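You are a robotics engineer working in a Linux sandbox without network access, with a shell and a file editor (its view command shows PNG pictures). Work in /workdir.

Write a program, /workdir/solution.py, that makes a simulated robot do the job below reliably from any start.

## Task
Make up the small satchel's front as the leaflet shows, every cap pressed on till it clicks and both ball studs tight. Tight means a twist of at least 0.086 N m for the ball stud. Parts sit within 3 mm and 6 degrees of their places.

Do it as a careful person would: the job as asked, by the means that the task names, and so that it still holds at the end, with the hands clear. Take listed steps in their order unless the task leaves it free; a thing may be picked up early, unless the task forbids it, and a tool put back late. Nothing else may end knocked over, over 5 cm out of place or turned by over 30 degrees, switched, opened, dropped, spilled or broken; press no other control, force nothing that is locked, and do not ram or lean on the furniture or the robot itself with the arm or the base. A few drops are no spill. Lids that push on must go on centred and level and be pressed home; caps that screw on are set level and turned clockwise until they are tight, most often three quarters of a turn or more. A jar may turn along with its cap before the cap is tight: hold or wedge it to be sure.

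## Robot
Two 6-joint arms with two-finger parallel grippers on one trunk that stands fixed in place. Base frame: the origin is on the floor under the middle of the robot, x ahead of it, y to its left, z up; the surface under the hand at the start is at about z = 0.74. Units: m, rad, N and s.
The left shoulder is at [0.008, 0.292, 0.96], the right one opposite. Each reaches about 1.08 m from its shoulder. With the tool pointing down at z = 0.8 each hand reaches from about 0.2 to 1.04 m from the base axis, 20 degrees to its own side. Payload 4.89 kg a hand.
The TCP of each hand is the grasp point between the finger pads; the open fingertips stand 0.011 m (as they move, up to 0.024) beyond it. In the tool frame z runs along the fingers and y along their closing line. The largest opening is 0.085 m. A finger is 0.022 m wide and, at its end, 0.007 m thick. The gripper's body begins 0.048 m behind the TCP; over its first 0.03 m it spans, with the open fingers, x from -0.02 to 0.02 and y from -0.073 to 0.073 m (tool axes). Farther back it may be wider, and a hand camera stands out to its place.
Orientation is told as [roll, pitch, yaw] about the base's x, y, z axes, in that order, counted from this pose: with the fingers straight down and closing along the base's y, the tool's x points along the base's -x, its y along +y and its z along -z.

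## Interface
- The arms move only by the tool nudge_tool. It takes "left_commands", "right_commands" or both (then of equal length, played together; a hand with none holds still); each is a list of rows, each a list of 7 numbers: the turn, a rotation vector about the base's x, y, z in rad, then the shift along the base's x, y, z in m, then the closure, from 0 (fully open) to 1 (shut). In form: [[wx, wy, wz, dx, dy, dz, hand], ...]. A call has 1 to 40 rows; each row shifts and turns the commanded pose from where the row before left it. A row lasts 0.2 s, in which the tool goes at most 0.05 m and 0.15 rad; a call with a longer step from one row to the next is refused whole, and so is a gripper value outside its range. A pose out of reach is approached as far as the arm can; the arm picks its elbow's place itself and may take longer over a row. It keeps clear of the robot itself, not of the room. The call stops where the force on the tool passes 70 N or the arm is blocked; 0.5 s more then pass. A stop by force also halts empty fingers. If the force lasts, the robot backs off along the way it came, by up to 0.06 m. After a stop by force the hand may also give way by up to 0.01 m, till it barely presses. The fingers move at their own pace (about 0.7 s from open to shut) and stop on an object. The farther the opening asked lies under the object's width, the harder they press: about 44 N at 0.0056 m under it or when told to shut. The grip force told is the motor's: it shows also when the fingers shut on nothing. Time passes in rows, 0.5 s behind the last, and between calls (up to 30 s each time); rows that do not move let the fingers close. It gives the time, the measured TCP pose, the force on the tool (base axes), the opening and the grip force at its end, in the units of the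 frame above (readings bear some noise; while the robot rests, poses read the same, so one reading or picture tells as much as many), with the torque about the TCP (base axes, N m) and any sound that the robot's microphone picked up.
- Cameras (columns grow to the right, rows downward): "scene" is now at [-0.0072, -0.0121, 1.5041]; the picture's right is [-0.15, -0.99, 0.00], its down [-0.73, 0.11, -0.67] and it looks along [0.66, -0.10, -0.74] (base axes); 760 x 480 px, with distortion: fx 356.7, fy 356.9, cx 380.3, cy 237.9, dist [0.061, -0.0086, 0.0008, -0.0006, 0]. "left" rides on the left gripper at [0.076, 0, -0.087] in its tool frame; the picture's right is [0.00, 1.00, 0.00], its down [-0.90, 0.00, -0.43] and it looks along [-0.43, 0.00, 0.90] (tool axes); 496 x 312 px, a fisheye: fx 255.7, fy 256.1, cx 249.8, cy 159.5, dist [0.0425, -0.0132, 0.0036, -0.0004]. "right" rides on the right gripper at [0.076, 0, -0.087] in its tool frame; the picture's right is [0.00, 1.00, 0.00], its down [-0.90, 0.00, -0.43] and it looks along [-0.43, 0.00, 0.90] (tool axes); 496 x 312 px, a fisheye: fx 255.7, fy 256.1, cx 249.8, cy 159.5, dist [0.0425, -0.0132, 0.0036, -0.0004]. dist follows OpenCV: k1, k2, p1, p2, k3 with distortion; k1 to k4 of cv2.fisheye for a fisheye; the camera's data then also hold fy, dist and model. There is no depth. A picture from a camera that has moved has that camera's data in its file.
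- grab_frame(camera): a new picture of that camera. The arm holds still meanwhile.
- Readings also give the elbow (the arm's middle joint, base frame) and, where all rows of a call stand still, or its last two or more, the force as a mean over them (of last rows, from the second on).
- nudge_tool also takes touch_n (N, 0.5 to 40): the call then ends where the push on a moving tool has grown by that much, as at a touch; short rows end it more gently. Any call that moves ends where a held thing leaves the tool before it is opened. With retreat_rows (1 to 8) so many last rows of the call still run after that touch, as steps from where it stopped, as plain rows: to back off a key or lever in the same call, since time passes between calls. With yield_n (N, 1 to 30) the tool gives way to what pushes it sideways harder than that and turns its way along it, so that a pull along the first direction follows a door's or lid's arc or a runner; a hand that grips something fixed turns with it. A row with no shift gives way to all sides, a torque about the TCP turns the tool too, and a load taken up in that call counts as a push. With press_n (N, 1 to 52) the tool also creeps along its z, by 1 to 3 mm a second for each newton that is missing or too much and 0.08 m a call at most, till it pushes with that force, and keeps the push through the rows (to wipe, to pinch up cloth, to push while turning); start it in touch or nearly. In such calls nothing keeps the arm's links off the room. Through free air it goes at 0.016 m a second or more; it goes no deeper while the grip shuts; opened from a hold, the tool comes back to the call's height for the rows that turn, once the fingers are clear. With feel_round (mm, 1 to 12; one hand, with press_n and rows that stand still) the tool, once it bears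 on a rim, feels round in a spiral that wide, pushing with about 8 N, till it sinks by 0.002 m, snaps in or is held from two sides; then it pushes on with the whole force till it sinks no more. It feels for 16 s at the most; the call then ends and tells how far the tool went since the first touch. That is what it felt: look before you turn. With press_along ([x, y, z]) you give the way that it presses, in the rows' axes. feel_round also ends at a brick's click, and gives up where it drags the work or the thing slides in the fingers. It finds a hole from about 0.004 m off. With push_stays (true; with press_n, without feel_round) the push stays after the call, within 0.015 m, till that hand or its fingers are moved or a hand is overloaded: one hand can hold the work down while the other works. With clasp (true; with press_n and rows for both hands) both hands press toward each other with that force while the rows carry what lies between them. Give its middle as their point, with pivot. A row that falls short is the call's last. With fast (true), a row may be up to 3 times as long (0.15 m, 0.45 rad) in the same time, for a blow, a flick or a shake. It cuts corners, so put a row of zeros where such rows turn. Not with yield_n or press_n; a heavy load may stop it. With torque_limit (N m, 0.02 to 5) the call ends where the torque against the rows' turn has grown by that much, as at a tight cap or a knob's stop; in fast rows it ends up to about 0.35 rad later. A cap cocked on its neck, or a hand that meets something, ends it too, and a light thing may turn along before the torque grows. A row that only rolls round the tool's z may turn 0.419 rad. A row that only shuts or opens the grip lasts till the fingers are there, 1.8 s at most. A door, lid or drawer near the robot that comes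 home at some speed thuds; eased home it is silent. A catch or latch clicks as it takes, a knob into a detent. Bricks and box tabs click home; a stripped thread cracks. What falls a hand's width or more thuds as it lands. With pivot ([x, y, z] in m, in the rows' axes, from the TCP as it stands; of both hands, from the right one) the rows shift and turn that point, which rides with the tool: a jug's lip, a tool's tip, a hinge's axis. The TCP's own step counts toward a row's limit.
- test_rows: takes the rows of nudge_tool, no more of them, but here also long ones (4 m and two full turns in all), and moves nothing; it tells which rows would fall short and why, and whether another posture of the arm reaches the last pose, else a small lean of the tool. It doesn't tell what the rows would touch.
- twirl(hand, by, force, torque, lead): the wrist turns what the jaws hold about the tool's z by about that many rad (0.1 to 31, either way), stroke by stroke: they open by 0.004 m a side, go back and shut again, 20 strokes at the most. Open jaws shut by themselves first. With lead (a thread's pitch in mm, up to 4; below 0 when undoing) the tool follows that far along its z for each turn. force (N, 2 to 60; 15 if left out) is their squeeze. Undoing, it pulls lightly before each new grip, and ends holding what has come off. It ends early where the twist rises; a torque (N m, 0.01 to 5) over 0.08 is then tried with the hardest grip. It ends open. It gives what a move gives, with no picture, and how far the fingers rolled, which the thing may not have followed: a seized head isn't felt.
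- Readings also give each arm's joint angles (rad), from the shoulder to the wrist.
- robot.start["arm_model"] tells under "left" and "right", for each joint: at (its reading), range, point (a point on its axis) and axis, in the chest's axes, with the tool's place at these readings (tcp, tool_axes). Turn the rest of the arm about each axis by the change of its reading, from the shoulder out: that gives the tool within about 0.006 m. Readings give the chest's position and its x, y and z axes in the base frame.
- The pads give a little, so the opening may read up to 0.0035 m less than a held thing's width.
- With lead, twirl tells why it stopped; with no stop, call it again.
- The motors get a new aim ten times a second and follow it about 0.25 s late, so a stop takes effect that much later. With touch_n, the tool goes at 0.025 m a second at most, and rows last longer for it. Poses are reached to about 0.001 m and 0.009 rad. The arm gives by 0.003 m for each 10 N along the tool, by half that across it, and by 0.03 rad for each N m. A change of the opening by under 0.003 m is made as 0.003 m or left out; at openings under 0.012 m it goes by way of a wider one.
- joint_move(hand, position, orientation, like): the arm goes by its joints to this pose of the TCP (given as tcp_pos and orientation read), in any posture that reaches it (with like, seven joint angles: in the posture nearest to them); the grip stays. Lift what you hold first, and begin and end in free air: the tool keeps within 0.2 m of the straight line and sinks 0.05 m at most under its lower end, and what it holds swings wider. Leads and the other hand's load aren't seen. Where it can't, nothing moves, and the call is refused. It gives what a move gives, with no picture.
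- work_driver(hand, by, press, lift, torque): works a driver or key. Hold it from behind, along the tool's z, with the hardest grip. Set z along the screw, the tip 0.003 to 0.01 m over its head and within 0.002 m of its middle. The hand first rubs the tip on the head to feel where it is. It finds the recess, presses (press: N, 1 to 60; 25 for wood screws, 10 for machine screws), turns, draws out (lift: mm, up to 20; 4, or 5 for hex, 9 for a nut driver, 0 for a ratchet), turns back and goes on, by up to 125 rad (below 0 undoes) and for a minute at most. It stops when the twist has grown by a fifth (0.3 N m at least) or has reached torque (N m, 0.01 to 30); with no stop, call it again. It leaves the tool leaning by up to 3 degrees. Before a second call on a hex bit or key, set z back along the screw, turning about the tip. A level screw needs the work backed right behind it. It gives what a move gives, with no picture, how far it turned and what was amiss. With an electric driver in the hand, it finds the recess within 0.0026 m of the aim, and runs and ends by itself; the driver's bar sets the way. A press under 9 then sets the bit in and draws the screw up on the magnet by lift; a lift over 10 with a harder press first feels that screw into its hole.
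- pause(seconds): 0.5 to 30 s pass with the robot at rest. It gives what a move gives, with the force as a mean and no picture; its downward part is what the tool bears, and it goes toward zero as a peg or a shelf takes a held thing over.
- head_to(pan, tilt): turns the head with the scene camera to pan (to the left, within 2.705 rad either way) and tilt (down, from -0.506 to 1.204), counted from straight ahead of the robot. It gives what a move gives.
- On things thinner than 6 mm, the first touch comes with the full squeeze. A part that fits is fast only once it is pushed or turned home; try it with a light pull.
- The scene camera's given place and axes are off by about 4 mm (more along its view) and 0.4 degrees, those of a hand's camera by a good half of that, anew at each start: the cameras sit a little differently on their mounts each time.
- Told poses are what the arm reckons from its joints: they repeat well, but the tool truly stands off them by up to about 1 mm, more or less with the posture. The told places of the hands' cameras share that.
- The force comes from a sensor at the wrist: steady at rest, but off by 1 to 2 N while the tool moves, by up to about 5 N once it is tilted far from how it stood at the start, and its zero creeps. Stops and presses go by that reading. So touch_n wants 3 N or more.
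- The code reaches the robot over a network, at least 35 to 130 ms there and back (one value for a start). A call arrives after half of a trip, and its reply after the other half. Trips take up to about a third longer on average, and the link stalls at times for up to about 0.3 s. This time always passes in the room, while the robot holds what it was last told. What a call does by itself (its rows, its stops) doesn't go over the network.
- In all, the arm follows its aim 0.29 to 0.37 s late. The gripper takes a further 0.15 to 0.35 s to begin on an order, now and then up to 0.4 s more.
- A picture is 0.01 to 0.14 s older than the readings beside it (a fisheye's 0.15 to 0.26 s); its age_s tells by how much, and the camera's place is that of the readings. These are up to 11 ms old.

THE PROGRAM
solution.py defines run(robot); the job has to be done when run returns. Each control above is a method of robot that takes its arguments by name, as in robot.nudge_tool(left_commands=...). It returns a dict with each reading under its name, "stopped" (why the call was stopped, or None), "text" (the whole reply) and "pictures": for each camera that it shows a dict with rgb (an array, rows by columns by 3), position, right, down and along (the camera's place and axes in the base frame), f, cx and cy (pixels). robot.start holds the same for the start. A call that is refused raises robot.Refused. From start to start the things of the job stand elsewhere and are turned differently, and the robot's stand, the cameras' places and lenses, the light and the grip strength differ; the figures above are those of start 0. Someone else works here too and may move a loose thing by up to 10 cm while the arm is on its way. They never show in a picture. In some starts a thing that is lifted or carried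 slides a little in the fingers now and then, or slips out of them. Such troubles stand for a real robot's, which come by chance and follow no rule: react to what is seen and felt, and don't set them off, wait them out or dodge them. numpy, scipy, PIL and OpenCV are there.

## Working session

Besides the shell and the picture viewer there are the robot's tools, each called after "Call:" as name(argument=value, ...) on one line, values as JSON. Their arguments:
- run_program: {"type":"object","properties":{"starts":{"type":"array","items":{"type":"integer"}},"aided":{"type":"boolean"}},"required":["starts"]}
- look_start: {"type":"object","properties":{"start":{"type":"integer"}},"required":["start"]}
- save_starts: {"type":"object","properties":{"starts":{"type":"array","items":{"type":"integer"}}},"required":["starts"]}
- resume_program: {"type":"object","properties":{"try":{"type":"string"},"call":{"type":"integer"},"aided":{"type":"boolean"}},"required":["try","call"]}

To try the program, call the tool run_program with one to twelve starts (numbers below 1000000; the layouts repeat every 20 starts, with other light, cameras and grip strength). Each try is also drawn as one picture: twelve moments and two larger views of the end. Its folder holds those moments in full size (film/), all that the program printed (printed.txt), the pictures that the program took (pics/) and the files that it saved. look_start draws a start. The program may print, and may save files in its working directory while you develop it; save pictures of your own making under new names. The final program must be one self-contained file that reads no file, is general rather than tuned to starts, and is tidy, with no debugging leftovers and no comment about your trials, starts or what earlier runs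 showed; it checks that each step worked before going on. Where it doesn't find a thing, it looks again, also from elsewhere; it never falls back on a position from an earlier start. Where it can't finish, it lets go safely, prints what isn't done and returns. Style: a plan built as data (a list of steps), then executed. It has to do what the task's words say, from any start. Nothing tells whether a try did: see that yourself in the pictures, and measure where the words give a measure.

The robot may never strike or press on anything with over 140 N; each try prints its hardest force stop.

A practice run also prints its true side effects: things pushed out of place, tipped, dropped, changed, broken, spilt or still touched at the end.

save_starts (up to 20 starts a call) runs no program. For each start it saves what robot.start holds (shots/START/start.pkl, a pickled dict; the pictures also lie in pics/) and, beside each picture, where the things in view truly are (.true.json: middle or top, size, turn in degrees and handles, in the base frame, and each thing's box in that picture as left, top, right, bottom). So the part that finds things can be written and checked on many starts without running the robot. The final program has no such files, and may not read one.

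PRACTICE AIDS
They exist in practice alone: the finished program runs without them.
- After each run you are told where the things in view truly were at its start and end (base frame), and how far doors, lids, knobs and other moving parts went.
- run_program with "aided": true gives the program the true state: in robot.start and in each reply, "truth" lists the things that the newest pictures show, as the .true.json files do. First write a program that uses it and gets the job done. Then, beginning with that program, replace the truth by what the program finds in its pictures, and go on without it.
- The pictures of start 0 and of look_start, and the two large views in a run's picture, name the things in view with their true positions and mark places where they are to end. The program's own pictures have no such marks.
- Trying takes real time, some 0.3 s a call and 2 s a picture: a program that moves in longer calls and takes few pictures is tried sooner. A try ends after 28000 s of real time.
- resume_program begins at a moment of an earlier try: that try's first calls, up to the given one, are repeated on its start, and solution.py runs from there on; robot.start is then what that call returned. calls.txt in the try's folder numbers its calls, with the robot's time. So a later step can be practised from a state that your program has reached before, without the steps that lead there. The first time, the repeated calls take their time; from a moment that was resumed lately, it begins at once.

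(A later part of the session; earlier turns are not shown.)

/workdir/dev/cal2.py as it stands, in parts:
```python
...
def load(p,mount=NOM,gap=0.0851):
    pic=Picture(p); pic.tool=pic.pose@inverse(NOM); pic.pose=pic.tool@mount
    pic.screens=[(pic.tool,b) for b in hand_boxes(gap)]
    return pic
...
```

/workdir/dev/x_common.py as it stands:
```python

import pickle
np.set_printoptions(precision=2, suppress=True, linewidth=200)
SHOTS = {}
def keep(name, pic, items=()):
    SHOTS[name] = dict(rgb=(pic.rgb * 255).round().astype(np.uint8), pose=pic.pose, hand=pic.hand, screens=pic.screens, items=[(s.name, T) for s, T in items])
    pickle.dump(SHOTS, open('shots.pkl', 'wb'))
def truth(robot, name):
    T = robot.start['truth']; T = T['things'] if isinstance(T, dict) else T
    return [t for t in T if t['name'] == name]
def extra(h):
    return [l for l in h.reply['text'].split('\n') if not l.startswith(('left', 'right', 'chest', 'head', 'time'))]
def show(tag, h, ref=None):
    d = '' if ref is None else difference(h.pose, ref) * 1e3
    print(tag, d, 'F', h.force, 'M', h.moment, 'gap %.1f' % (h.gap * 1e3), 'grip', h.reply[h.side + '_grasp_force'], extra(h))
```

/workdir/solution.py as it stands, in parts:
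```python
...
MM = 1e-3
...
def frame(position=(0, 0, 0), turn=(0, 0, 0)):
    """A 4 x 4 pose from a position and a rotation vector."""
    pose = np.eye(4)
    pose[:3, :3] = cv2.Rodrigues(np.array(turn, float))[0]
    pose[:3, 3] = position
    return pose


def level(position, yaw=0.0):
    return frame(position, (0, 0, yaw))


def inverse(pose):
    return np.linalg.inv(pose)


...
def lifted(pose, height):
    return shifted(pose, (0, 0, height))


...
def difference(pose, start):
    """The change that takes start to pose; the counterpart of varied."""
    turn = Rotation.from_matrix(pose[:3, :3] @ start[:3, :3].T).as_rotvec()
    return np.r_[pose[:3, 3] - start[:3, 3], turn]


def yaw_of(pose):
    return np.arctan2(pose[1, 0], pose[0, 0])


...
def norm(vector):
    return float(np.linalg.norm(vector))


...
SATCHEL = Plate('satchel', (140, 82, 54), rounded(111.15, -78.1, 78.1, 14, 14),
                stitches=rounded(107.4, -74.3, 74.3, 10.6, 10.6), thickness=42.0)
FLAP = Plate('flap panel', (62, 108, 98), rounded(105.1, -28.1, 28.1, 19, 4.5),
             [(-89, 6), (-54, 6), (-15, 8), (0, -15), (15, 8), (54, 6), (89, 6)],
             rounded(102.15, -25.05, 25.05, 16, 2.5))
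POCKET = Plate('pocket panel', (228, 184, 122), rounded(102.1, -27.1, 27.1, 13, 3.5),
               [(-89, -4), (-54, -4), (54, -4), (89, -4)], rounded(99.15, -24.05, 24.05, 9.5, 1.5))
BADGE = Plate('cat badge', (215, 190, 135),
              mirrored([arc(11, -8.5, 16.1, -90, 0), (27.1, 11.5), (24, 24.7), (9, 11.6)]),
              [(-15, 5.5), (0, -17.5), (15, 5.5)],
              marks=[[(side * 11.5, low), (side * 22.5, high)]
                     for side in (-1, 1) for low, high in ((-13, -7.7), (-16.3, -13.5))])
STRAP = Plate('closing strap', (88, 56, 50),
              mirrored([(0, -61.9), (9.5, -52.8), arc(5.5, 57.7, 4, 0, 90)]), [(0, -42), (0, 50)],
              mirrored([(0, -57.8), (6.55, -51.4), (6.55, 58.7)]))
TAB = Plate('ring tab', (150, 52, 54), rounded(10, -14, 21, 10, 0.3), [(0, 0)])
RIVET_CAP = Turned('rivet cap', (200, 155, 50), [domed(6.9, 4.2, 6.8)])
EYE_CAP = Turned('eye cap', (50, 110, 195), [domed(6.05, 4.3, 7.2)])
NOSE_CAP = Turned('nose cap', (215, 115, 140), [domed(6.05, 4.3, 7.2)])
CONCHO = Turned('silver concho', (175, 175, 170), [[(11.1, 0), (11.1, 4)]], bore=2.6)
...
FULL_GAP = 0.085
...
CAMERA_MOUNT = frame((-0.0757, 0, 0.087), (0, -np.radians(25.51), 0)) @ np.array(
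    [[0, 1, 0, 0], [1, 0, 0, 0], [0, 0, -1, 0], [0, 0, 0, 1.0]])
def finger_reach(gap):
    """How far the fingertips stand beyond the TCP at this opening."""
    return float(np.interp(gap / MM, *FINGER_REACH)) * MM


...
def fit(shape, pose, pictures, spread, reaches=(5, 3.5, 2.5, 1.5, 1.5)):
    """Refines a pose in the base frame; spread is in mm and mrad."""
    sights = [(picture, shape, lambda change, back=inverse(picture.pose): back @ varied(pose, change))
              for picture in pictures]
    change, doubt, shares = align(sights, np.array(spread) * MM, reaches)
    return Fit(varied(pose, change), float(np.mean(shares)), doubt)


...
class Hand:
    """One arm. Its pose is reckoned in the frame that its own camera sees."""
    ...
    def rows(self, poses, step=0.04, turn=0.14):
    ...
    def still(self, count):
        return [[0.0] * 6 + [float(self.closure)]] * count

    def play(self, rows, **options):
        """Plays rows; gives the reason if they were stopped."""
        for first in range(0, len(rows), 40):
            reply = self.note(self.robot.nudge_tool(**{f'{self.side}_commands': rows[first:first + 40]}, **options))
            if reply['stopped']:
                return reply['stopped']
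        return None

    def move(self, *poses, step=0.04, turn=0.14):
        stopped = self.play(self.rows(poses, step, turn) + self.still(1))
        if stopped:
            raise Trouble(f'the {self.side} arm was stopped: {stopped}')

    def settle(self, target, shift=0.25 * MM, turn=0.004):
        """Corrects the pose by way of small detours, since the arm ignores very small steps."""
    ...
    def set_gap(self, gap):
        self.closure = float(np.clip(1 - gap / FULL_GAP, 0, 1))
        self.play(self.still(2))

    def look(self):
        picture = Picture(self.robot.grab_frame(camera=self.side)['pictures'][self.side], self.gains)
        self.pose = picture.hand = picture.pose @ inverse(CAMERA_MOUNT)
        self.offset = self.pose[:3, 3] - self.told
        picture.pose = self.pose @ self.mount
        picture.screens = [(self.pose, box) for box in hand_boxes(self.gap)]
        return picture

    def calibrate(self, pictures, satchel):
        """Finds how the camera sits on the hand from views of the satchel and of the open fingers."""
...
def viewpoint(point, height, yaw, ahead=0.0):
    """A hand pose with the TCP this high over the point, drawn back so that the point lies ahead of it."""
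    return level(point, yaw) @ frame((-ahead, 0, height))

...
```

View /workdir/pics/t.png

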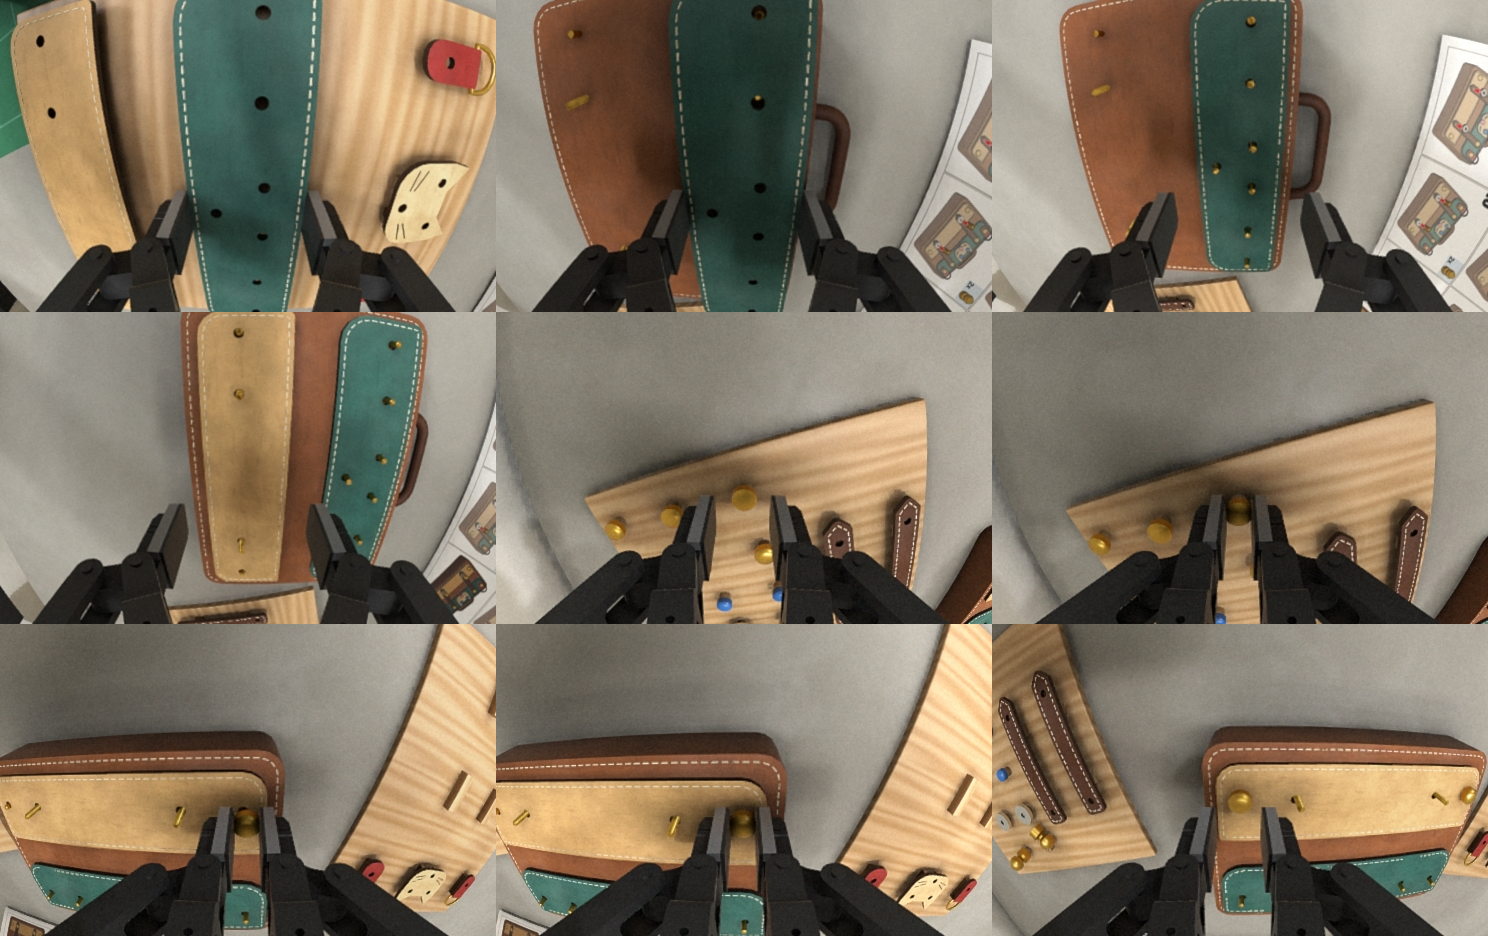

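View /workdir/pics/leaf1.png

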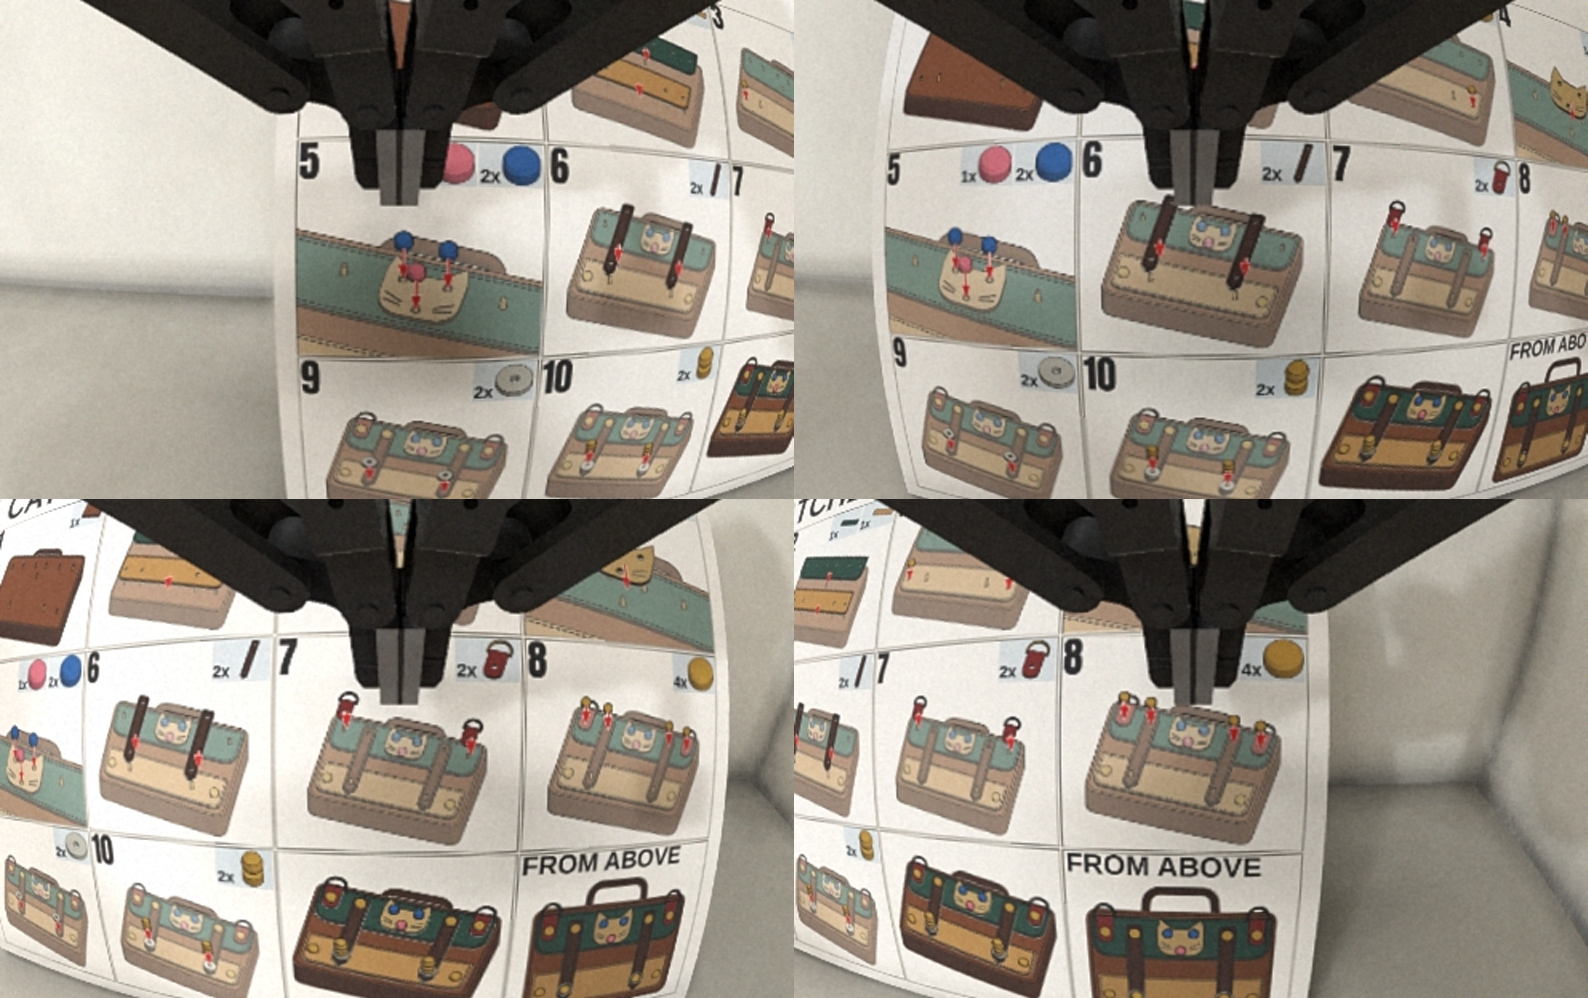

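```bash
cd /workdir; python3 - <<'E'
import json
for s in (3,):
    for c in ('scene','left','right'):
        T=json.load(open(f'shots/{s}/pics/000_{c}.true.json'))
        print(c, [k for k in T])
        for t in T['things']: print('  ',t)
E
cat > dev/x2.py <<'E'

KNOWN = []
def learn(reply):
    T = reply.get('truth') or []; T = T['things'] if isinstance(T, dict) else T
    for t in T:
        if not any(k['name'] == t['name'] and norm(np.array(k['centre']) - t['centre']) < 0.006 for k in KNOWN): KNOWN.append(t)
def take(name):
    t = [t for t in KNOWN if t['name'] == name and not t.get('used') and t['centre'][2] < 0.775][0]; t['used'] = 1
    return t
def calib(h, sat):
    pics = []
    for yaw in (0, 0.9, -0.9):
        h.move(viewpoint(sat[:3, 3], 0.10, yaw, -0.01)); pics.append(h.look())
    f = h.calibrate(pics, sat); print(h.side, 'mount', difference(h.mount, CAMERA_MOUNT) * 1e3, f.share, f.pose[:3, 3] * 1e3)
    return f.pose
def pick(h, shape, T, grasp, width, name, squeeze=0.004):
    h.closure = 1 - min(1, (width + 0.012) / FULL_GAP)
    G = T @ grasp
    h.move(lifted(h.pose, 0.03), lifted(G, 0.09), lifted(G, 0.04) @ frame((0.03, 0, 0)))
    p1 = h.look(); h.move(lifted(G, 0.02)); p2 = h.look()
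    f = fit(shape, T, [p1, p2], [3, 3, 2, 0, 0, 30 if isinstance(shape, Plate) else 0], (9, 7, 5, 3.5, 2.5, 1.5, 1.5)); print(name, 'seen', difference(f.pose, T) * 1e3, f.share)
    T = f.pose; G = T @ grasp; keep(name + '_pre', p2, [(shape, T)])
    h.move(lifted(G, 0.008)); h.settle(lifted(G, 0.008)); h.move(G, step=0.004); show('down', h, G)
    h.set_gap(width - squeeze); show('shut', h, G)
    held = inverse(h.pose) @ T
    h.move(lifted(G, 0.012), lifted(G, 0.08), step=0.02); show('up', h)
    return held
def hover(h, shape, held, sat, seat, height, name):
    goal = lifted(sat @ seat @ inverse(held), height)
    h.move(lifted(goal, 0.03), goal); p = h.look()
    f = fit(shape, h.pose @ held, [p], [2, 2, 2, 10, 10, 20] if isinstance(shape, Plate) else [2, 2, .3, 0, 0, 0])
    print('  held', difference(inverse(h.pose) @ f.pose, held) * 1e3, f.doubt * 1e3, f.share)
    held = inverse(h.pose) @ f.pose
    p.screens.append((f.pose, shape.box + [[-MM], [MM]]))
    s = fit(SATCHEL, sat, [p], [2, 2, .3, 0, 0, 10], (3, 2, 1.5)); print('  sat', difference(s.pose, sat) * 1e3, s.doubt * 1e3, s.share)
    p.screens.pop(); keep(name + '_hover', p, [(shape, f.pose), (SATCHEL, s.pose)])
    goal = s.pose @ seat @ inverse(held)
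    h.settle(lifted(goal, height)); show('aligned', h, goal)
    return goal
def near(yaw, want):
    return yaw + np.pi * round((want - yaw) / np.pi)
def lay(h, shape, sat, seat, width, at, turn, depth, name, centre=0):
    t = take(shape.name)
    T = level((*t['centre'][:2], 0.761 if shape is not CONCHO else 0.755), np.radians(t['yaw']) if shape is not CONCHO else yaw_of(sat)) @ frame((0, -centre, 0))
    turn = near(yaw_of(sat) + turn, 0.1) - yaw_of(sat)
    held = pick(h, shape, T, level((0, at, finger_reach(width) - depth), turn), width, name)
    goal = hover(h, shape, held, sat, frame(seat), 0.018, name)
    h.play(h.rows([lifted(goal, -0.001)], 0.002), touch_n=4); show('touch', h, goal)
    h.set_gap(width + 0.006); show('open', h, goal)
    h.move(lifted(goal, 0.04), step=0.015); p = h.look()
    f = fit(shape, sat @ frame(seat), [p], [2, 2, 2, 20, 20, 40]); print('  placed', difference(inverse(sat) @ f.pose, frame(seat)) * 1e3, f.share); keep(name + '_done', p, [(shape, f.pose)])
def cap(h, shape, sat, seat, name, above, mode, turn=np.pi / 2):
    t = take(shape.name); width = 2 * shape.radius
    turn = near(yaw_of(sat) + turn, 0.1) - yaw_of(sat)
    held = pick(h, shape, level((*t['centre'][:2], 0.755)), frame((0, 0, finger_reach(width) + above)), width, name, 0.006)
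    goal = hover(h, shape, held, sat, level(seat, turn), 0.010, name)
    h.play(h.rows([lifted(goal, -0.001)], 0.002), touch_n=4); show('touch', h, goal)
    if mode == 'shut':
        h.set_gap(0.022); h.move(lifted(goal, 0.014), step=0.015); h.set_gap(0); goal = lifted(goal, shape.height - above)
        h.play(h.rows([lifted(goal, -0.001)], 0.002), touch_n=4); show('touch', h, goal)
    if mode == 'press':
        for n in (10, 15, 20, 25, 30):
            h.play(h.still(5), press_n=n); show(f' press{n}', h, goal)
            if 'click' in h.reply['text']: break
    else:
        for k in range(14):
            h.play([[0, 0, 0, 0, 0, -0.0012, h.closure]] + h.still(2)); show(f' step{k}', h, goal)
            if h.force[2] > 35 or 'click' in h.reply['text']: break
    print({k: v for k, v in h.reply.items() if not k.startswith(('left', 'right', 'chest', 'text', 'truth'))})
    h.move(lifted(h.pose, 0.0002)); show('eased', h, goal)
    h.set_gap(0.022); h.move(lifted(goal, 0.03), step=0.015); keep(f'{name}_done', h.look())
def run(robot):
    L, R = Hand(robot, 'left'), Hand(robot, 'right')
    learn(robot.start)
    t = truth(robot, 'small satchel')[0]
    sat0 = level((*t['centre'][:2], 0.7815), np.radians(t['yaw'])) @ frame((0, -0.017, 0))
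    c = np.mean([t['centre'] for t in truth(robot, 'rivet cap')], 0)
    for dx in (0, 0.1):
        R.move(level(c + (dx, 0, 0.12))); learn(robot.grab_frame(camera='right'))
    print(sorted(k['name'] for k in KNOWN))
    satL = calib(L, sat0)
    lay(L, FLAP, satL, (0, 0.0421, 0.004), 0.056, 0, 0, 0.005, 'flap')
    lay(L, POCKET, satL, (0, -0.0401, 0.004), 0.054, 0, 0, 0.005, 'pocket')
    park = lambda h: h.move(lifted(h.pose, 0.05), level((0.5, 0.35 if h is L else -0.5, 0.95)))
    park(L)
    satR = calib(R, sat0)
    cap(R, RIVET_CAP, satR, (-0.0892, -0.0441, 0.004), 'cap0', 0.0012, 'step')
    cap(R, RIVET_CAP, satR, (0.0892, -0.0441, 0.004), 'cap1', 0.0005, 'shut')
    park(R)
    lay(L, BADGE, satL, (0, 0.0445, 0.008), 0.054, 0.001, np.pi / 2, 0.0045, 'badge')
    park(L)
    cap(R, NOSE_CAP, satR, (0, 0.027, 0.008), 'nose', 0.0012, 'press')
    cap(R, EYE_CAP, satR, (-0.015, 0.050, 0.008), 'eye0', 0.0012, 'press')
    cap(R, EYE_CAP, satR, (0.015, 0.050, 0.008), 'eye1', 0.0012, 'press')
    for x in (-0.0541, 0.0541):
        lay(R, STRAP, satR, (x, -0.002, 0.008), 0.019, 0.002, np.pi / 2, 0.006, f'strap{x}')
    park(R)
    for x in (-0.0892, 0.0892):
        lay(L, TAB, satL, (x, 0.0481, 0.008), 0.020, 0.006, np.pi / 2, 0.0045, f'tab{x}', 0.011)
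    park(L)
    for x in (-0.0892, -0.0541, 0.0541, 0.0892):
        cap(R, RIVET_CAP, satR, (x, 0.0481, 0.008), f'cap{x}', 0.0012, 'press')
    for x in (-0.0541, 0.0541):
        lay(R, CONCHO, satR, (x, -0.0441, 0.008), 0.0222, 0, np.pi / 2, 0.001, f'concho{x}')
    pickle.dump((L.mount, R.mount, satL, satR, KNOWN), open('state.pkl', 'wb'))
    park(R)
E
cat dev/p[0-9]_*.py dev/x_common.py dev/x2.py > solution.py
```

```text
scene ['time_s', 'things']
   {'name': 'small satchel', 'centre': [0.681, -0.038, 0.77], 'size': [0.222, 0.19, 0.06], 'yaw': -88.0, 'tilt': 0, 'foot_top_z': [0.74, 0.8], 'box': [342, 204, 416, 254]}
   {'name': 'pocket panel', 'centre': [0.528, 0.26, 0.759], 'size': [0.204, 0.054, 0.004], 'yaw': -102.0, 'tilt': 0, 'foot_top_z': [0.757, 0.761], 'box': [239, 258, 314, 282]}
   {'name': 'flap panel', 'centre': [0.616, 0.241, 0.759], 'size': [0.21, 0.056, 0.004], 'yaw': -102.0, 'tilt': 0, 'foot_top_z': [0.757, 0.761], 'box': [251, 235, 323, 256]}
   {'name': 'cat badge', 'centre': [0.716, 0.22, 0.759], 'size': [0.054, 0.049, 0.004], 'yaw': -102.0, 'tilt': 0, 'foot_top_z': [0.757, 0.761], 'box': [288, 215, 307, 228]}
   {'name': 'closing strap', 'centre': [0.62, -0.253, 0.759], 'size': [0.019, 0.123, 0.004], 'yaw': -115.0, 'tilt': 0, 'foot_top_z': [0.757, 0.761], 'box': [440, 222, 454, 251]}
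   {'name': 'ring tab', 'centre': [0.734, 0.296, 0.759], 'size': [0.027, 0.052, 0.004], 'yaw': -102.0, 'tilt': 0, 'foot_top_z': [0.757, 0.761], 'box': [270, 213, 280, 225]}
   {'name': 'silver concho', 'centre': [0.619, -0.359, 0.757], 'size': [0.022, 0.022, 0.004], 'yaw': -115.0, 'tilt': 0, 'foot_top_z': [0.755, 0.759], 'box': [477, 232, 485, 238]}
   {'name': 'closing strap', 'centre': [0.599, -0.297, 0.759], 'size': [0.019, 0.123, 0.004], 'yaw': -115.0, 'tilt': 0, 'foot_top_z': [0.757, 0.761], 'box': [457, 226, 470, 255]}
   {'name': 'ring tab', 'centre': [0.702, 0.143, 0.759], 'size': [0.027, 0.052, 0.004], 'yaw': -102.0, 'tilt': 0, 'foot_top_z': [0.757, 0.761], 'box': [317, 217, 326, 229]}
   {'name': 'silver concho', 'centre': [0.6, -0.4, 0.757], 'size': [0.022, 0.022, 0.004], 'yaw': -115.0, 'tilt': 0, 'foot_top_z': [0.755, 0.759], 'box': [492, 236, 500, 242]}
   {'name': 'ball stud', 'centre': [0.659, -0.378, 0.768], 'size': [0.017, 0.017, 0.026], 'yaw': -115.0, 'tilt': 0, 'foot_top_z': [0.755, 0.781], 'box': [481, 219, 488, 228]}
   {'name': 'ball stud', 'centre': [0.641, -0.419, 0.768], 'size': [0.017, 0.017, 0.026], 'yaw': -115.0, 'tilt': 0, 'foot_top_z': [0.755, 0.781], 'box': [496, 223, 502, 232]}
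   {'name': 'rivet cap', 'centre': [0.496, -0.303, 0.758], 'size': [0.014, 0.014, 0.007], 'yaw': -115.0, 'tilt': 0, 'foot_top_z': [0.755, 0.762], 'box': [471, 266, 476, 270]}
   {'name': 'rivet cap', 'centre': [0.477, -0.343, 0.758], 'size': [0.014, 0.014, 0.007], 'yaw': -115.0, 'tilt': 0, 'foot_top_z': [0.755, 0.762], 'box': [487, 270, 492, 275]}
   {'name': 'rivet cap', 'centre': [0.458, -0.384, 0.758], 'size': [0.014, 0.014, 0.007], 'yaw': -115.0, 'tilt': 0, 'foot_top_z': [0.755, 0.762], 'box': [504, 275, 509, 280]}
   {'name': 'rivet cap', 'centre': [0.537, -0.321, 0.758], 'size': [0.014, 0.014, 0.007], 'yaw': -115.0, 'tilt': 0, 'foot_top_z': [0.755, 0.762], 'box': [473, 254, 479, 259]}
left ['time_s', 'things']
   {'name': 'small satchel', 'centre': [0.681, -0.038, 0.77], 'size': [0.222, 0.19, 0.06], 'yaw': -88.0, 'tilt': 0, 'foot_top_z': [0.74, 0.8], 'box': [55, 55, 218, 184]}
   {'name': 'pocket panel', 'centre': [0.528, 0.26, 0.759], 'size': [0.204, 0.054, 0.004], 'yaw': -102.0, 'tilt': 0, 'foot_top_z': [0.757, 0.761], 'box': [271, -22, 422, 64]}
   {'name': 'flap panel', 'centre': [0.616, 0.241, 0.759], 'size': [0.21, 0.056, 0.004], 'yaw': -102.0, 'tilt': 0, 'foot_top_z': [0.757, 0.761], 'box': [255, 46, 402, 120]}
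   {'name': 'cat badge', 'centre': [0.716, 0.22, 0.759], 'size': [0.054, 0.049, 0.004], 'yaw': -102.0, 'tilt': 0, 'foot_top_z': [0.757, 0.761], 'box': [293, 132, 333, 168]}
   {'name': 'closing strap', 'centre': [0.62, -0.253, 0.759], 'size': [0.019, 0.123, 0.004], 'yaw': -115.0, 'tilt': 0, 'foot_top_z': [0.757, 0.761], 'box': [20, 65, 38, 134]}
   {'name': 'ring tab', 'centre': [0.734, 0.296, 0.759], 'size': [0.027, 0.052, 0.004], 'yaw': -102.0, 'tilt': 0, 'foot_top_z': [0.757, 0.761], 'box': [347, 145, 369, 176]}
   {'name': 'silver concho', 'centre': [0.619, -0.359, 0.757], 'size': [0.022, 0.022, 0.004], 'yaw': -115.0, 'tilt': 0, 'foot_top_z': [0.755, 0.759], 'box': [-9, 98, 1, 113]}
   {'name': 'closing strap', 'centre': [0.599, -0.297, 0.759], 'size': [0.019, 0.123, 0.004], 'yaw': -115.0, 'tilt': 0, 'foot_top_z': [0.757, 0.761], 'box': [2, 56, 22, 125]}
   {'name': 'ring tab', 'centre': [0.702, 0.143, 0.759], 'size': [0.027, 0.052, 0.004], 'yaw': -102.0, 'tilt': 0, 'foot_top_z': [0.757, 0.761], 'box': [250, 123, 271, 157]}
   {'name': 'silver concho', 'centre': [0.6, -0.4, 0.757], 'size': [0.022, 0.022, 0.004], 'yaw': -115.0, 'tilt': 0, 'foot_top_z': [0.755, 0.759], 'box': [-21, 92, -12, 106]}
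   {'name': 'ball stud', 'centre': [0.659, -0.378, 0.768], 'size': [0.017, 0.017, 0.026], 'yaw': -115.0, 'tilt': 0, 'foot_top_z': [0.755, 0.781], 'box': [-14, 121, -1, 134]}
   {'name': 'ball stud', 'centre': [0.641, -0.419, 0.768], 'size': [0.017, 0.017, 0.026], 'yaw': -115.0, 'tilt': 0, 'foot_top_z': [0.755, 0.781], 'box': [-26, 114, -13, 127]}
   {'name': 'rivet cap', 'centre': [0.496, -0.303, 0.758], 'size': [0.014, 0.014, 0.007], 'yaw': -115.0, 'tilt': 0, 'foot_top_z': [0.755, 0.762], 'box': [-4, 29, 7, 42]}
   {'name': 'rivet cap', 'centre': [0.477, -0.343, 0.758], 'size': [0.014, 0.014, 0.007], 'yaw': -115.0, 'tilt': 0, 'foot_top_z': [0.755, 0.762], 'box': [-16, 25, -6, 38]}
   {'name': 'rivet cap', 'centre': [0.458, -0.384, 0.758], 'size': [0.014, 0.014, 0.007], 'yaw': -115.0, 'tilt': 0, 'foot_top_z': [0.755, 0.762], 'box': [-28, 20, -18, 34]}
   {'name': 'rivet cap', 'centre': [0.537, -0.321, 0.758], 'size': [0.014, 0.014, 0.007], 'yaw': -115.0, 'tilt': 0, 'foot_top_z': [0.755, 0.762], 'box': [-6, 55, 3, 66]}
right ['time_s', 'things']
   {'name': 'small satchel', 'centre': [0.681, -0.038, 0.77], 'size': [0.222, 0.19, 0.06], 'yaw': -88.0, 'tilt': 0, 'foot_top_z': [0.74, 0.8], 'box': [336, 161, 442, 240]}
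   {'name': 'pocket panel', 'centre': [0.528, 0.26, 0.759], 'size': [0.204, 0.054, 0.004], 'yaw': -102.0, 'tilt': 0, 'foot_top_z': [0.757, 0.761], 'box': [468, 124, 516, 161]}
   {'name': 'flap panel', 'centre': [0.616, 0.241, 0.759], 'size': [0.21, 0.056, 0.004], 'yaw': -102.0, 'tilt': 0, 'foot_top_z': [0.757, 0.761], 'box': [451, 160, 503, 195]}
   {'name': 'cat badge', 'centre': [0.716, 0.22, 0.759], 'size': [0.054, 0.049, 0.004], 'yaw': -102.0, 'tilt': 0, 'foot_top_z': [0.757, 0.761], 'box': [452, 200, 471, 219]}
   {'name': 'closing strap', 'centre': [0.62, -0.253, 0.759], 'size': [0.019, 0.123, 0.004], 'yaw': -115.0, 'tilt': 0, 'foot_top_z': [0.757, 0.761], 'box': [278, 157, 315, 209]}
   {'name': 'ring tab', 'centre': [0.734, 0.296, 0.759], 'size': [0.027, 0.052, 0.004], 'yaw': -102.0, 'tilt': 0, 'foot_top_z': [0.757, 0.761], 'box': [471, 204, 483, 220]}
   {'name': 'silver concho', 'centre': [0.619, -0.359, 0.757], 'size': [0.022, 0.022, 0.004], 'yaw': -115.0, 'tilt': 0, 'foot_top_z': [0.755, 0.759], 'box': [236, 177, 247, 188]}
   {'name': 'closing strap', 'centre': [0.599, -0.297, 0.759], 'size': [0.019, 0.123, 0.004], 'yaw': -115.0, 'tilt': 0, 'foot_top_z': [0.757, 0.761], 'box': [256, 146, 292, 201]}
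   {'name': 'ring tab', 'centre': [0.702, 0.143, 0.759], 'size': [0.027, 0.052, 0.004], 'yaw': -102.0, 'tilt': 0, 'foot_top_z': [0.757, 0.761], 'box': [437, 198, 451, 216]}
   {'name': 'silver concho', 'centre': [0.6, -0.4, 0.757], 'size': [0.022, 0.022, 0.004], 'yaw': -115.0, 'tilt': 0, 'foot_top_z': [0.755, 0.759], 'box': [214, 168, 225, 180]}
   {'name': 'ball stud', 'centre': [0.659, -0.378, 0.768], 'size': [0.017, 0.017, 0.026], 'yaw': -115.0, 'tilt': 0, 'foot_top_z': [0.755, 0.781], 'box': [227, 196, 236, 209]}
   {'name': 'ball stud', 'centre': [0.641, -0.419, 0.768], 'size': [0.017, 0.017, 0.026], 'yaw': -115.0, 'tilt': 0, 'foot_top_z': [0.755, 0.781], 'box': [205, 188, 215, 202]}
   {'name': 'rivet cap', 'centre': [0.496, -0.303, 0.758], 'size': [0.014, 0.014, 0.007], 'yaw': -115.0, 'tilt': 0, 'foot_top_z': [0.755, 0.762], 'box': [268, 116, 277, 125]}
   {'name': 'rivet cap', 'centre': [0.477, -0.343, 0.758], 'size': [0.014, 0.014, 0.007], 'yaw': -115.0, 'tilt': 0, 'foot_top_z': [0.755, 0.762], 'box': [245, 106, 254, 115]}
   {'name': 'rivet cap', 'centre': [0.458, -0.384, 0.758], 'size': [0.014, 0.014, 0.007], 'yaw': -115.0, 'tilt': 0, 'foot_top_z': [0.755, 0.762], 'box': [220, 94, 229, 104]}
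   {'name': 'rivet cap', 'centre': [0.537, -0.321, 0.758], 'size': [0.014, 0.014, 0.007], 'yaw': -115.0, 'tilt': 0, 'foot_top_z': [0.755, 0.762], 'box': [257, 138, 266, 147]}
```

Call:
run_program(starts=[3], aided=true)

```text
start 3: the program crashed; ended at 192 s after 140 calls; force stops 0; side effects: none; picture: runs/008_start3/film.png
truly, at the start (base frame, m): small satchel middle [0.681, -0.038, 0.77], turned -88.0 degrees; pocket panel middle [0.528, 0.26, 0.759], turned -102.0 degrees; flap panel middle [0.616, 0.241, 0.759], turned -102.0 degrees; cat badge middle [0.716, 0.22, 0.759], turned -102.0 degrees; closing strap middle [0.62, -0.253, 0.759], turned -115.0 degrees; ring tab middle [0.734, 0.296, 0.759], turned -102.0 degrees; silver concho middle [0.619, -0.359, 0.757], turned -115.0 degrees; closing strap middle [0.599, -0.297, 0.759], turned -115.0 degrees; ring tab middle [0.702, 0.143, 0.759], turned -102.0 degrees; silver concho middle [0.6, -0.4, 0.757], turned -115.0 degrees; ball stud middle [0.659, -0.378, 0.768], turned -115.0 degrees; ball stud middle [0.641, -0.419, 0.768], turned -115.0 degrees; rivet cap middle [0.496, -0.303, 0.758], turned -115.0 degrees; rivet cap middle [0.477, -0.343, 0.758], turned -115.0 degrees; rivet cap middle [0.458, -0.384, 0.758], turned -115.0 degrees; rivet cap middle [0.537, -0.321, 0.758], turned -115.0 degrees
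truly, at the end (base frame, m): small satchel middle [0.681, -0.037, 0.77], turned -88.0 degrees; pocket panel middle [0.625, -0.039, 0.784], turned -87.0 degrees; flap panel middle [0.705, -0.036, 0.784], turned -88.0 degrees; cat badge middle [0.716, 0.22, 0.759], turned -102.0 degrees; closing strap middle [0.62, -0.253, 0.759], turned -115.0 degrees; ring tab middle [0.734, 0.296, 0.759], turned -102.0 degrees; silver concho middle [0.619, -0.359, 0.757], turned -115.0 degrees; closing strap middle [0.599, -0.297, 0.759], turned -115.0 degrees; ring tab middle [0.702, 0.143, 0.759], turned -102.0 degrees; silver concho middle [0.6, -0.4, 0.757], turned -115.0 degrees; ball stud middle [0.659, -0.378, 0.768], turned -115.0 degrees; ball stud middle [0.641, -0.419, 0.768], turned -115.0 degrees; rivet cap middle [0.616, 0.049, 0.79], turned -111.0 degrees; rivet cap middle [0.624, -0.129, 0.79], turned -111.0 degrees; rivet cap middle [0.458, -0.384, 0.758], turned -115.0 degrees; rivet cap middle [0.537, -0.321, 0.758], turned -115.0 degrees
-0.56] F [ 0.4 -0.5  2.7] M [0.06 0.1  0.  ] gap 0.0 grip 33.7 []
 step1 [ 0.63  0.65  1.19  4.24 -6.85 -0.56] F [-0.6 -0.5  4.7] M [0.04 0.04 0.  ] gap 0.0 grip 34.4 []
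 step2 [ 0.63  0.35  1.09  5.25 -6.81  1.44] F [-0.6  0.6  7.2] M [0.12 0.11 0.  ] gap 0.0 grip 34.0 []
 step3 [ 0.63  0.65  0.89  3.25 -6.89 -0.56] F [-1.7 -0.7  9.3] M [0.07 0.06 0.  ] gap 0.0 grip 34.1 []
 step4 [ 0.33  0.75 -0.11  5.25 -6.81  1.44] F [-2.   0.8 11.3] M [ 0.05  0.15 -0.01] gap 0.0 grip 34.0 ['heard: snap']
 step5 [ 0.43  0.85 -0.11  4.24 -6.85 -0.56] F [-3.  -1.3 14.4] M [-0.02  0.14 -0.01] gap 0.0 grip 34.1 []
 step6 [ 0.53  0.75 -0.21  5.32 -8.82  0.45] F [-3.2  0.5 16.2] M [ 0.04  0.15 -0.01] gap 0.0 grip 33.8 []
 step7 [ 0.53  0.75 -0.21  5.32 -8.82  0.45] F [-3.9  0.6 18.3] M [0.04 0.13 0.01] gap 0.0 grip 34.0 []
 step8 [ 0.63  0.75 -0.21  5.32 -8.82  0.45] F [-4.5  0.6 20.6] M [0.   0.18 0.  ] gap 0.0 grip 34.1 []
 step9 [  0.63   0.75  -0.21   5.47 -12.81   1.46] F [-2.3  0.3 22.5] M [0.   0.14 0.  ] gap 0.0 grip 34.0 []
 step10 [  0.63   0.75  -0.31   5.47 -12.81   1.46] F [-3.7 -0.5 26.9] M [0.05 0.15 0.  ] gap 0.0 grip 33.7 []
 step11 [  0.63   0.85  -0.31   5.47 -12.81   1.46] F [-4.3 -0.5 29.4] M [0.01 0.14 0.  ] gap 0.0 grip 34.0 []
 step12 [  0.63   0.85  -0.31   5.47 -12.81   1.46] F [-4.9 -0.6 31.3] M [0.   0.14 0.01] gap 0.0 grip 33.2 []
 step13 [  0.63   0.85  -0.41   5.47 -12.81   1.46] F [-5.  -1.3 33.7] M [0.05 0.25 0.  ] gap 0.0 grip 33.8 []
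{'stopped': None, 'time': 183.9, 'head pan, tilt': [-0.058, 0.859], 'pictures': {}}
eased [  0.63   0.85  -0.41   5.47 -12.81   1.46] F [-5.  -0.7 33.7] M [-0.05  0.23  0.  ] gap 0.0 grip 33.6 []
Traceback (most recent call last):
  File "solution.py", line 579, in run
    park(R)
    ~~~~^^^
  File "solution.py", line 574, in <lambda>
    park = lambda h: h.move(lifted(h.pose, 0.05), level((0.5, 0.35 if h is L else -0.5, 0.95)))
                     ~~~~~~^^^^^^^^^^^^^^^^^^^^^^^^^^^^^^^^^^^^^^^^^^^^^^^^^^^^^^^^^^^^^^^^^^^^
  File "solution.py", line 435, in move
    raise Trouble(f'the {self.side} arm was stopped: {stopped}')
<run_path>.Trouble: the right arm was stopped: stopped in row 12 (right hand): the arm was blocked (forearm on something outside); the commanded pose is now the measured one
```

```bash
cd /workdir; cat runs/008_start3/printed.txt | cut -c1-260
```

```text
['ball stud', 'ball stud', 'cat badge', 'closing strap', 'closing strap', 'flap panel', 'pocket panel', 'ring tab', 'ring tab', 'rivet cap', 'rivet cap', 'rivet cap', 'rivet cap', 'silver concho', 'silver concho', 'small satchel']
left mount [ 1.47  2.21  1.93  0.75 -1.39  1.05] 0.7888087139667097 [663.62 -38.05 780.61]
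flap seen [-0.58  0.62 -0.84  0.   -0.    1.33] 0.832795805848038
down [-0.16 -0.36  0.74 -0.    0.    7.32] F [-0.3 -0.1 -0.3] M [ 0.02 -0.02  0.02] gap 68.4 grip 0.0 []
shut [-0.16 -0.36  0.64 -0.    0.    7.32] F [0.3 0.  0. ] M [-0.01  0.05  0.01] gap 55.9 grip 21.3 []
up  F [ 0.2 -0.1 -0.5] M [0.02 0.03 0.  ] gap 55.9 grip 21.8 []
  held [0.15 0.09 0.1  3.82 2.08 1.98] [0.06 0.11 0.1  1.99 7.76 0.56] 0.7347247906792826
  sat [-0.33  0.5   0.02  0.    0.    1.01] [0.06 0.12 0.07 0.   0.   0.95] 0.8653405911456555
aligned [-0.57  0.33 17.96 -0.27  3.81  1.74] F [-0.2  0.1 -0.7] M [ 0.   -0.03  0.  ] gap 55.9 grip 22.0 []
touch [ 0.33  0.23  0.86 -0.27  3.81  1.74] F [-0.1  0.1  0.9] M [ 0.01 -0.01  0.  ] gap 55.9 grip 21.8 ["stopped in row 10 (left hand): the force on the tool changed by as much as was asked; the commanded pose now lies on the row's line, as far along as the t
open [ 0.23  0.23  0.86 -0.27  3.81  1.74] F [ 0.1 -0.1  0.7] M [0.01 0.02 0.01] gap 62.3 grip 0.0 []
  placed [-0.31  0.26  0.45 -4.66  3.88  2.75] 0.7862727865902024
pocket seen [-0.93 -0.12 -0.68  0.   -0.    1.26] 0.514061825747478
down [ 0.24 -0.07 -0.43 -4.89  1.04 -1.61] F [-0.2 -0.2  0.2] M [ 0.04 -0.01  0.02] gap 66.5 grip 0.0 []
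shut [ 0.24  0.23  0.67 -6.43  3.41 -1.62] F [-0.4 -0.2  2.7] M [0.03 0.02 0.01] gap 54.0 grip 20.9 []
up  F [ 0.  -0.5 -0.4] M [0.06 0.   0.  ] gap 54.0 grip 20.7 []
  held [ 0.22 -0.16 -0.1  -0.36  1.04  0.65] [0.06 0.15 0.12 2.15 8.88 0.63] 0.6082965316731764
  sat [-0.02  0.08  0.29  0.   -0.    0.25] [0.04 0.16 0.07 0.   0.   0.77] 0.7326419193841488
aligned [ 0.34 -0.07 18.49 -3.06  0.52 -0.91] F [-0.1  0.1 -0.2] M [-0.03 -0.02  0.01] gap 54.0 grip 20.3 []
touch [ 0.44  0.03  0.39 -1.02 -0.4   8.1 ] F [-0.4  0.2  1.9] M [ 0.01 -0.06  0.04] gap 54.0 grip 20.5 []
open [ 0.34  0.23 -0.41 -1.02 -0.4   8.1 ] F [-0.1  0.2  0.5] M [-0.02  0.    0.02] gap 60.0 grip 0.1 []
  placed [-0.41  0.26  0.94 11.22 -0.09  6.92] 0.5633499238565041
right mount [ 0.53 -0.99 -0.12  1.37  0.06  1.95] 0.6962185138671713 [663.06 -37.59 782.78]
cap0 seen [-0.48  1.34 -0.44  0.    0.    0.  ] 0.7047205187947431
down [-0.54 -0.08  0.55 -7.    0.01 -2.  ] F [ 0.2 -0.3 -0.1] M [0.03 0.04 0.01] gap 25.5 grip 0.1 []
shut [-0.54 -0.08  0.55 -7.    0.01 -2.  ] F [-0.1 -0.4 -0.2] M [0.05 0.   0.  ] gap 13.7 grip 25.7 []
up  F [-0.4 -0.7 -0.3] M [ 0.09 -0.05 -0.02] gap 13.7 grip 26.1 []
  held [-0.15 -0.3   0.05 -0.   -0.   -0.  ] [0.22 0.12 0.29 0.   0.   0.  ] 0.7616076744988299
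  sat [ 0.05 -0.04 -0.11  0.   -0.   -1.37] [0.05 0.09 0.12 0.   0.   0.67] 0.6922113010014218
aligned [ 0.12 -0.03 10.26 -1.88 -3.08 -0.21] F [ 0.1 -0.4  0.2] M [0.06 0.04 0.01] gap 13.7 grip 25.6 []
touch [ 0.52  0.17  0.86 -1.88 -3.08 -0.21] F [-0.7 -0.6  0.4] M [ 0.08 -0.05  0.02] gap 13.7 grip 25.9 ["stopped in row 6 (right hand): the force on the tool changed by as much as was asked; the commanded pose now lies on the row's line, as far along as the t
 step0 [ 0.62  0.07  0.76 -1.88 -3.08 -0.21] F [-0.1 -0.6  2.3] M [ 0.   -0.07  0.01] gap 13.7 grip 25.8 []
 step1 [ 0.52  0.17  0.66  0.2  -5.   -0.21] F [ 0.6 -0.5  4.7] M [-0.04 -0.05  0.01] gap 13.7 grip 25.9 []
 step2 [ 0.52  0.17  0.56  0.28 -6.99 -0.21] F [ 1.  -1.9  9. ] M [-0.02 -0.08  0.01] gap 13.7 grip 25.8 []
 step3 [ 0.42 -0.03 -1.74  0.12 -3.   -0.21] F [-1.2 -1.9  3.9] M [ 0.12  0.2  -0.01] gap 13.7 grip 25.0 ['heard: snap']
 step4 [ 0.42 -0.03 -1.74 -1.92 -2.08 -0.21] F [ 1.9 -2.7  1.1] M [0.05 0.08 0.  ] gap 13.7 grip 26.0 []
 step5 [ 0.42 -0.03 -1.74  0.08 -2.   -0.21] F [-1.  -2.5  8.5] M [0.13 0.19 0.02] gap 13.7 grip 25.8 []
 step6 [ 0.52 -0.03 -1.74  2.12 -2.92 -0.21] F [-6.1 -6.5 27.7] M [0.16 0.21 0.  ] gap 13.7 grip 25.4 []
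 step7 [ 0.32 -0.03 -1.84  2.12 -2.92 -0.21] F [-0.9 -4.2 16.5] M [0.05 0.17 0.01] gap 13.7 grip 25.4 []
 step8 [ 0.42 -0.03 -1.84  5.08 -1.79  1.8 ] F [-1.7 -4.1 15.1] M [0.08 0.25 0.  ] gap 14.1 grip 25.4 []
 step9 [ 0.52 -0.03 -1.84  5.08 -1.79  1.8 ] F [-3.3 -5.  22.7] M [0.05 0.26 0.03] gap 13.7 grip 25.6 []
 step10 [ 0.42  0.07 -1.84  5.16 -3.79  1.8 ] F [-2.3 -6.2 27.5] M [0.05 0.24 0.05] gap 13.7 grip 25.9 []
 step11 [ 0.62  0.07 -1.84  5.08 -1.79  1.8 ] F [-1.8 -4.9 25. ] M [0.16 0.17 0.01] gap 14.1 grip 25.7 []
 step12 [ 0.62  0.07 -1.84  5.16 -3.79  1.8 ] F [-0.8 -5.5 31.6] M [0.03 0.23 0.04] gap 13.7 grip 25.9 []
 step13 [ 0.62  0.17 -1.84  5.16 -3.79  1.8 ] F [-4.  -5.7 28. ] M [ 0.    0.31 -0.01] gap 13.7 grip 25.7 []
{'stopped': None, 'time': 126.8, 'head pan, tilt': [-0.058, 0.859], 'pictures': {}}
eased [ 0.62  0.17 -1.94  7.11 -2.72 -0.2 ] F [-2.  -3.3 18.8] M [-0.01  0.13 -0.03] gap 13.7 grip 25.5 []
cap1 seen [-0.28  0.11 -0.32  0.   -0.   -0.  ] 0.7158668154122836
down [-0.55 -0.26 -0.18 -6.99  2.02 -4.99] F [ 0.1 -0.4  0.6] M [0.06 0.03 0.  ] gap 25.5 grip 0.1 []
shut [-0.45 -0.26 -0.18 -6.99  2.02 -4.99] F [ 0.4 -0.6  0.3] M [0.09 0.06 0.01] gap 13.7 grip 26.4 []
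up  F [ 0.8 -0.5  0.6] M [ 0.06  0.12 -0.02] gap 13.7 grip 26.2 []
  held [ 0.19 -0.44  0.06 -0.   -0.   -0.  ] [0.23 0.19 0.29 0.   0.   0.  ] 0.6196395589523668
  sat [ 0.06  0.31  0.45  0.    0.   -3.01] [0.08 0.09 0.18 0.   0.   0.7 ] 0.6610905742419029
aligned [-0.17  0.45  9.79  4.18 -4.85  1.44] F [-0.4 -0.6  0.6] M [ 0.07 -0.04  0.  ] gap 13.7 grip 26.1 []
touch [ 0.53 -0.25 -0.01 -3.11  2.89  0.45] F [1.3 1.4 2.2] M [ 0.   -0.04  0.01] gap 13.7 grip 25.5 []
touch [ 0.53  0.55  1.49  4.17 -4.86 -0.56] F [ 0.2 -0.8  1.4] M [0.11 0.08 0.  ] gap 0.0 grip 33.7 ["stopped in row 5 (right hand): the force on the tool changed by as much as was asked; the commanded pose now lies on the row's line, as far along as the tool 
 step0 [ 0.53  0.65  1.39  4.17 -4.86 -0.56] F [ 0.4 -0.5  2.7] M [0.06 0.1  0.  ] gap 0.0 grip 33.7 []
 step1 [ 0.63  0.65  1.19  4.24 -6.85 -0.56] F [-0.6 -0.5  4.7] M [0.04 0.04 0.  ] gap 0.0 grip 34.4 []
 step2 [ 0.63  0.35  1.09  5.25 -6.81  1.44] F [-0.6  0.6  7.2] M [0.12 0.11 0.  ] gap 0.0 grip 34.0 []
 step3 [ 0.63  0.65  0.89  3.25 -6.89 -0.56] F [-1.7 -0.7  9.3] M [0.07 0.06 0.  ] gap 0.0 grip 34.1 []
 step4 [ 0.33  0.75 -0.11  5.25 -6.81  1.44] F [-2.   0.8 11.3] M [ 0.05  0.15 -0.01] gap 0.0 grip 34.0 ['heard: snap']
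 step5 [ 0.43  0.85 -0.11  4.24 -6.85 -0.56] F [-3.  -1.3 14.4] M [-0.02  0.14 -0.01] gap 0.0 grip 34.1 []
 step6 [ 0.53  0.75 -0.21  5.32 -8.82  0.45] F [-3.2  0.5 16.2] M [ 0.04  0.15 -0.01] gap 0.0 grip 33.8 []
 step7 [ 0.53  0.75 -0.21  5.32 -8.82  0.45] F [-3.9  0.6 18.3] M [0.04 0.13 0.01] gap 0.0 grip 34.0 []
 step8 [ 0.63  0.75 -0.21  5.32 -8.82  0.45] F [-4.5  0.6 20.6] M [0.   0.18 0.  ] gap 0.0 grip 34.1 []
 step9 [  0.63   0.75  -0.21   5.47 -12.81   1.46] F [-2.3  0.3 22.5] M [0.   0.14 0.  ] gap 0.0 grip 34.0 []
 step10 [  0.63   0.75  -0.31   5.47 -12.81   1.46] F [-3.7 -0.5 26.9] M [0.05 0.15 0.  ] gap 0.0 grip 33.7 []
 step11 [  0.63   0.85  -0.31   5.47 -12.81   1.46] F [-4.3 -0.5 29.4] M [0.01 0.14 0.  ] gap 0.0 grip 34.0 []
 step12 [  0.63   0.85  -0.31   5.47 -12.81   1.46] F [-4.9 -0.6 31.3] M [0.   0.14 0.01] gap 0.0 grip 33.2 []
 step13 [  0.63   0.85  -0.41   5.47 -12.81   1.46] F [-5.  -1.3 33.7] M [0.05 0.25 0.  ] gap 0.0 grip 33.8 []
{'stopped': None, 'time': 183.9, 'head pan, tilt': [-0.058, 0.859], 'pictures': {}}
eased [  0.63   0.85  -0.41   5.47 -12.81   1.46] F [-5.  -0.7 33.7] M [-0.05  0.23  0.  ] gap 0.0 grip 33.6 []
Traceback (most recent call last):
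  File "solution.py", line 579, in run
    park(R)
    ~~~~^^^
  File "solution.py", line 574, in <lambda>
    park = lambda h: h.move(lifted(h.pose, 0.05), level((0.5, 0.35 if h is L else -0.5, 0.95)))
                     ~~~~~~^^^^^^^^^^^^^^^^^^^^^^^^^^^^^^^^^^^^^^^^^^^^^^^^^^^^^^^^^^^^^^^^^^^^
  File "solution.py", line 435, in move
    raise Trouble(f'the {self.side} arm was stopped: {stopped}')
<run_path>.Trouble: the right arm was stopped: stopped in row 12 (right hand): the arm was blocked (forearm on something outside); the commanded pose is now the measured one
```

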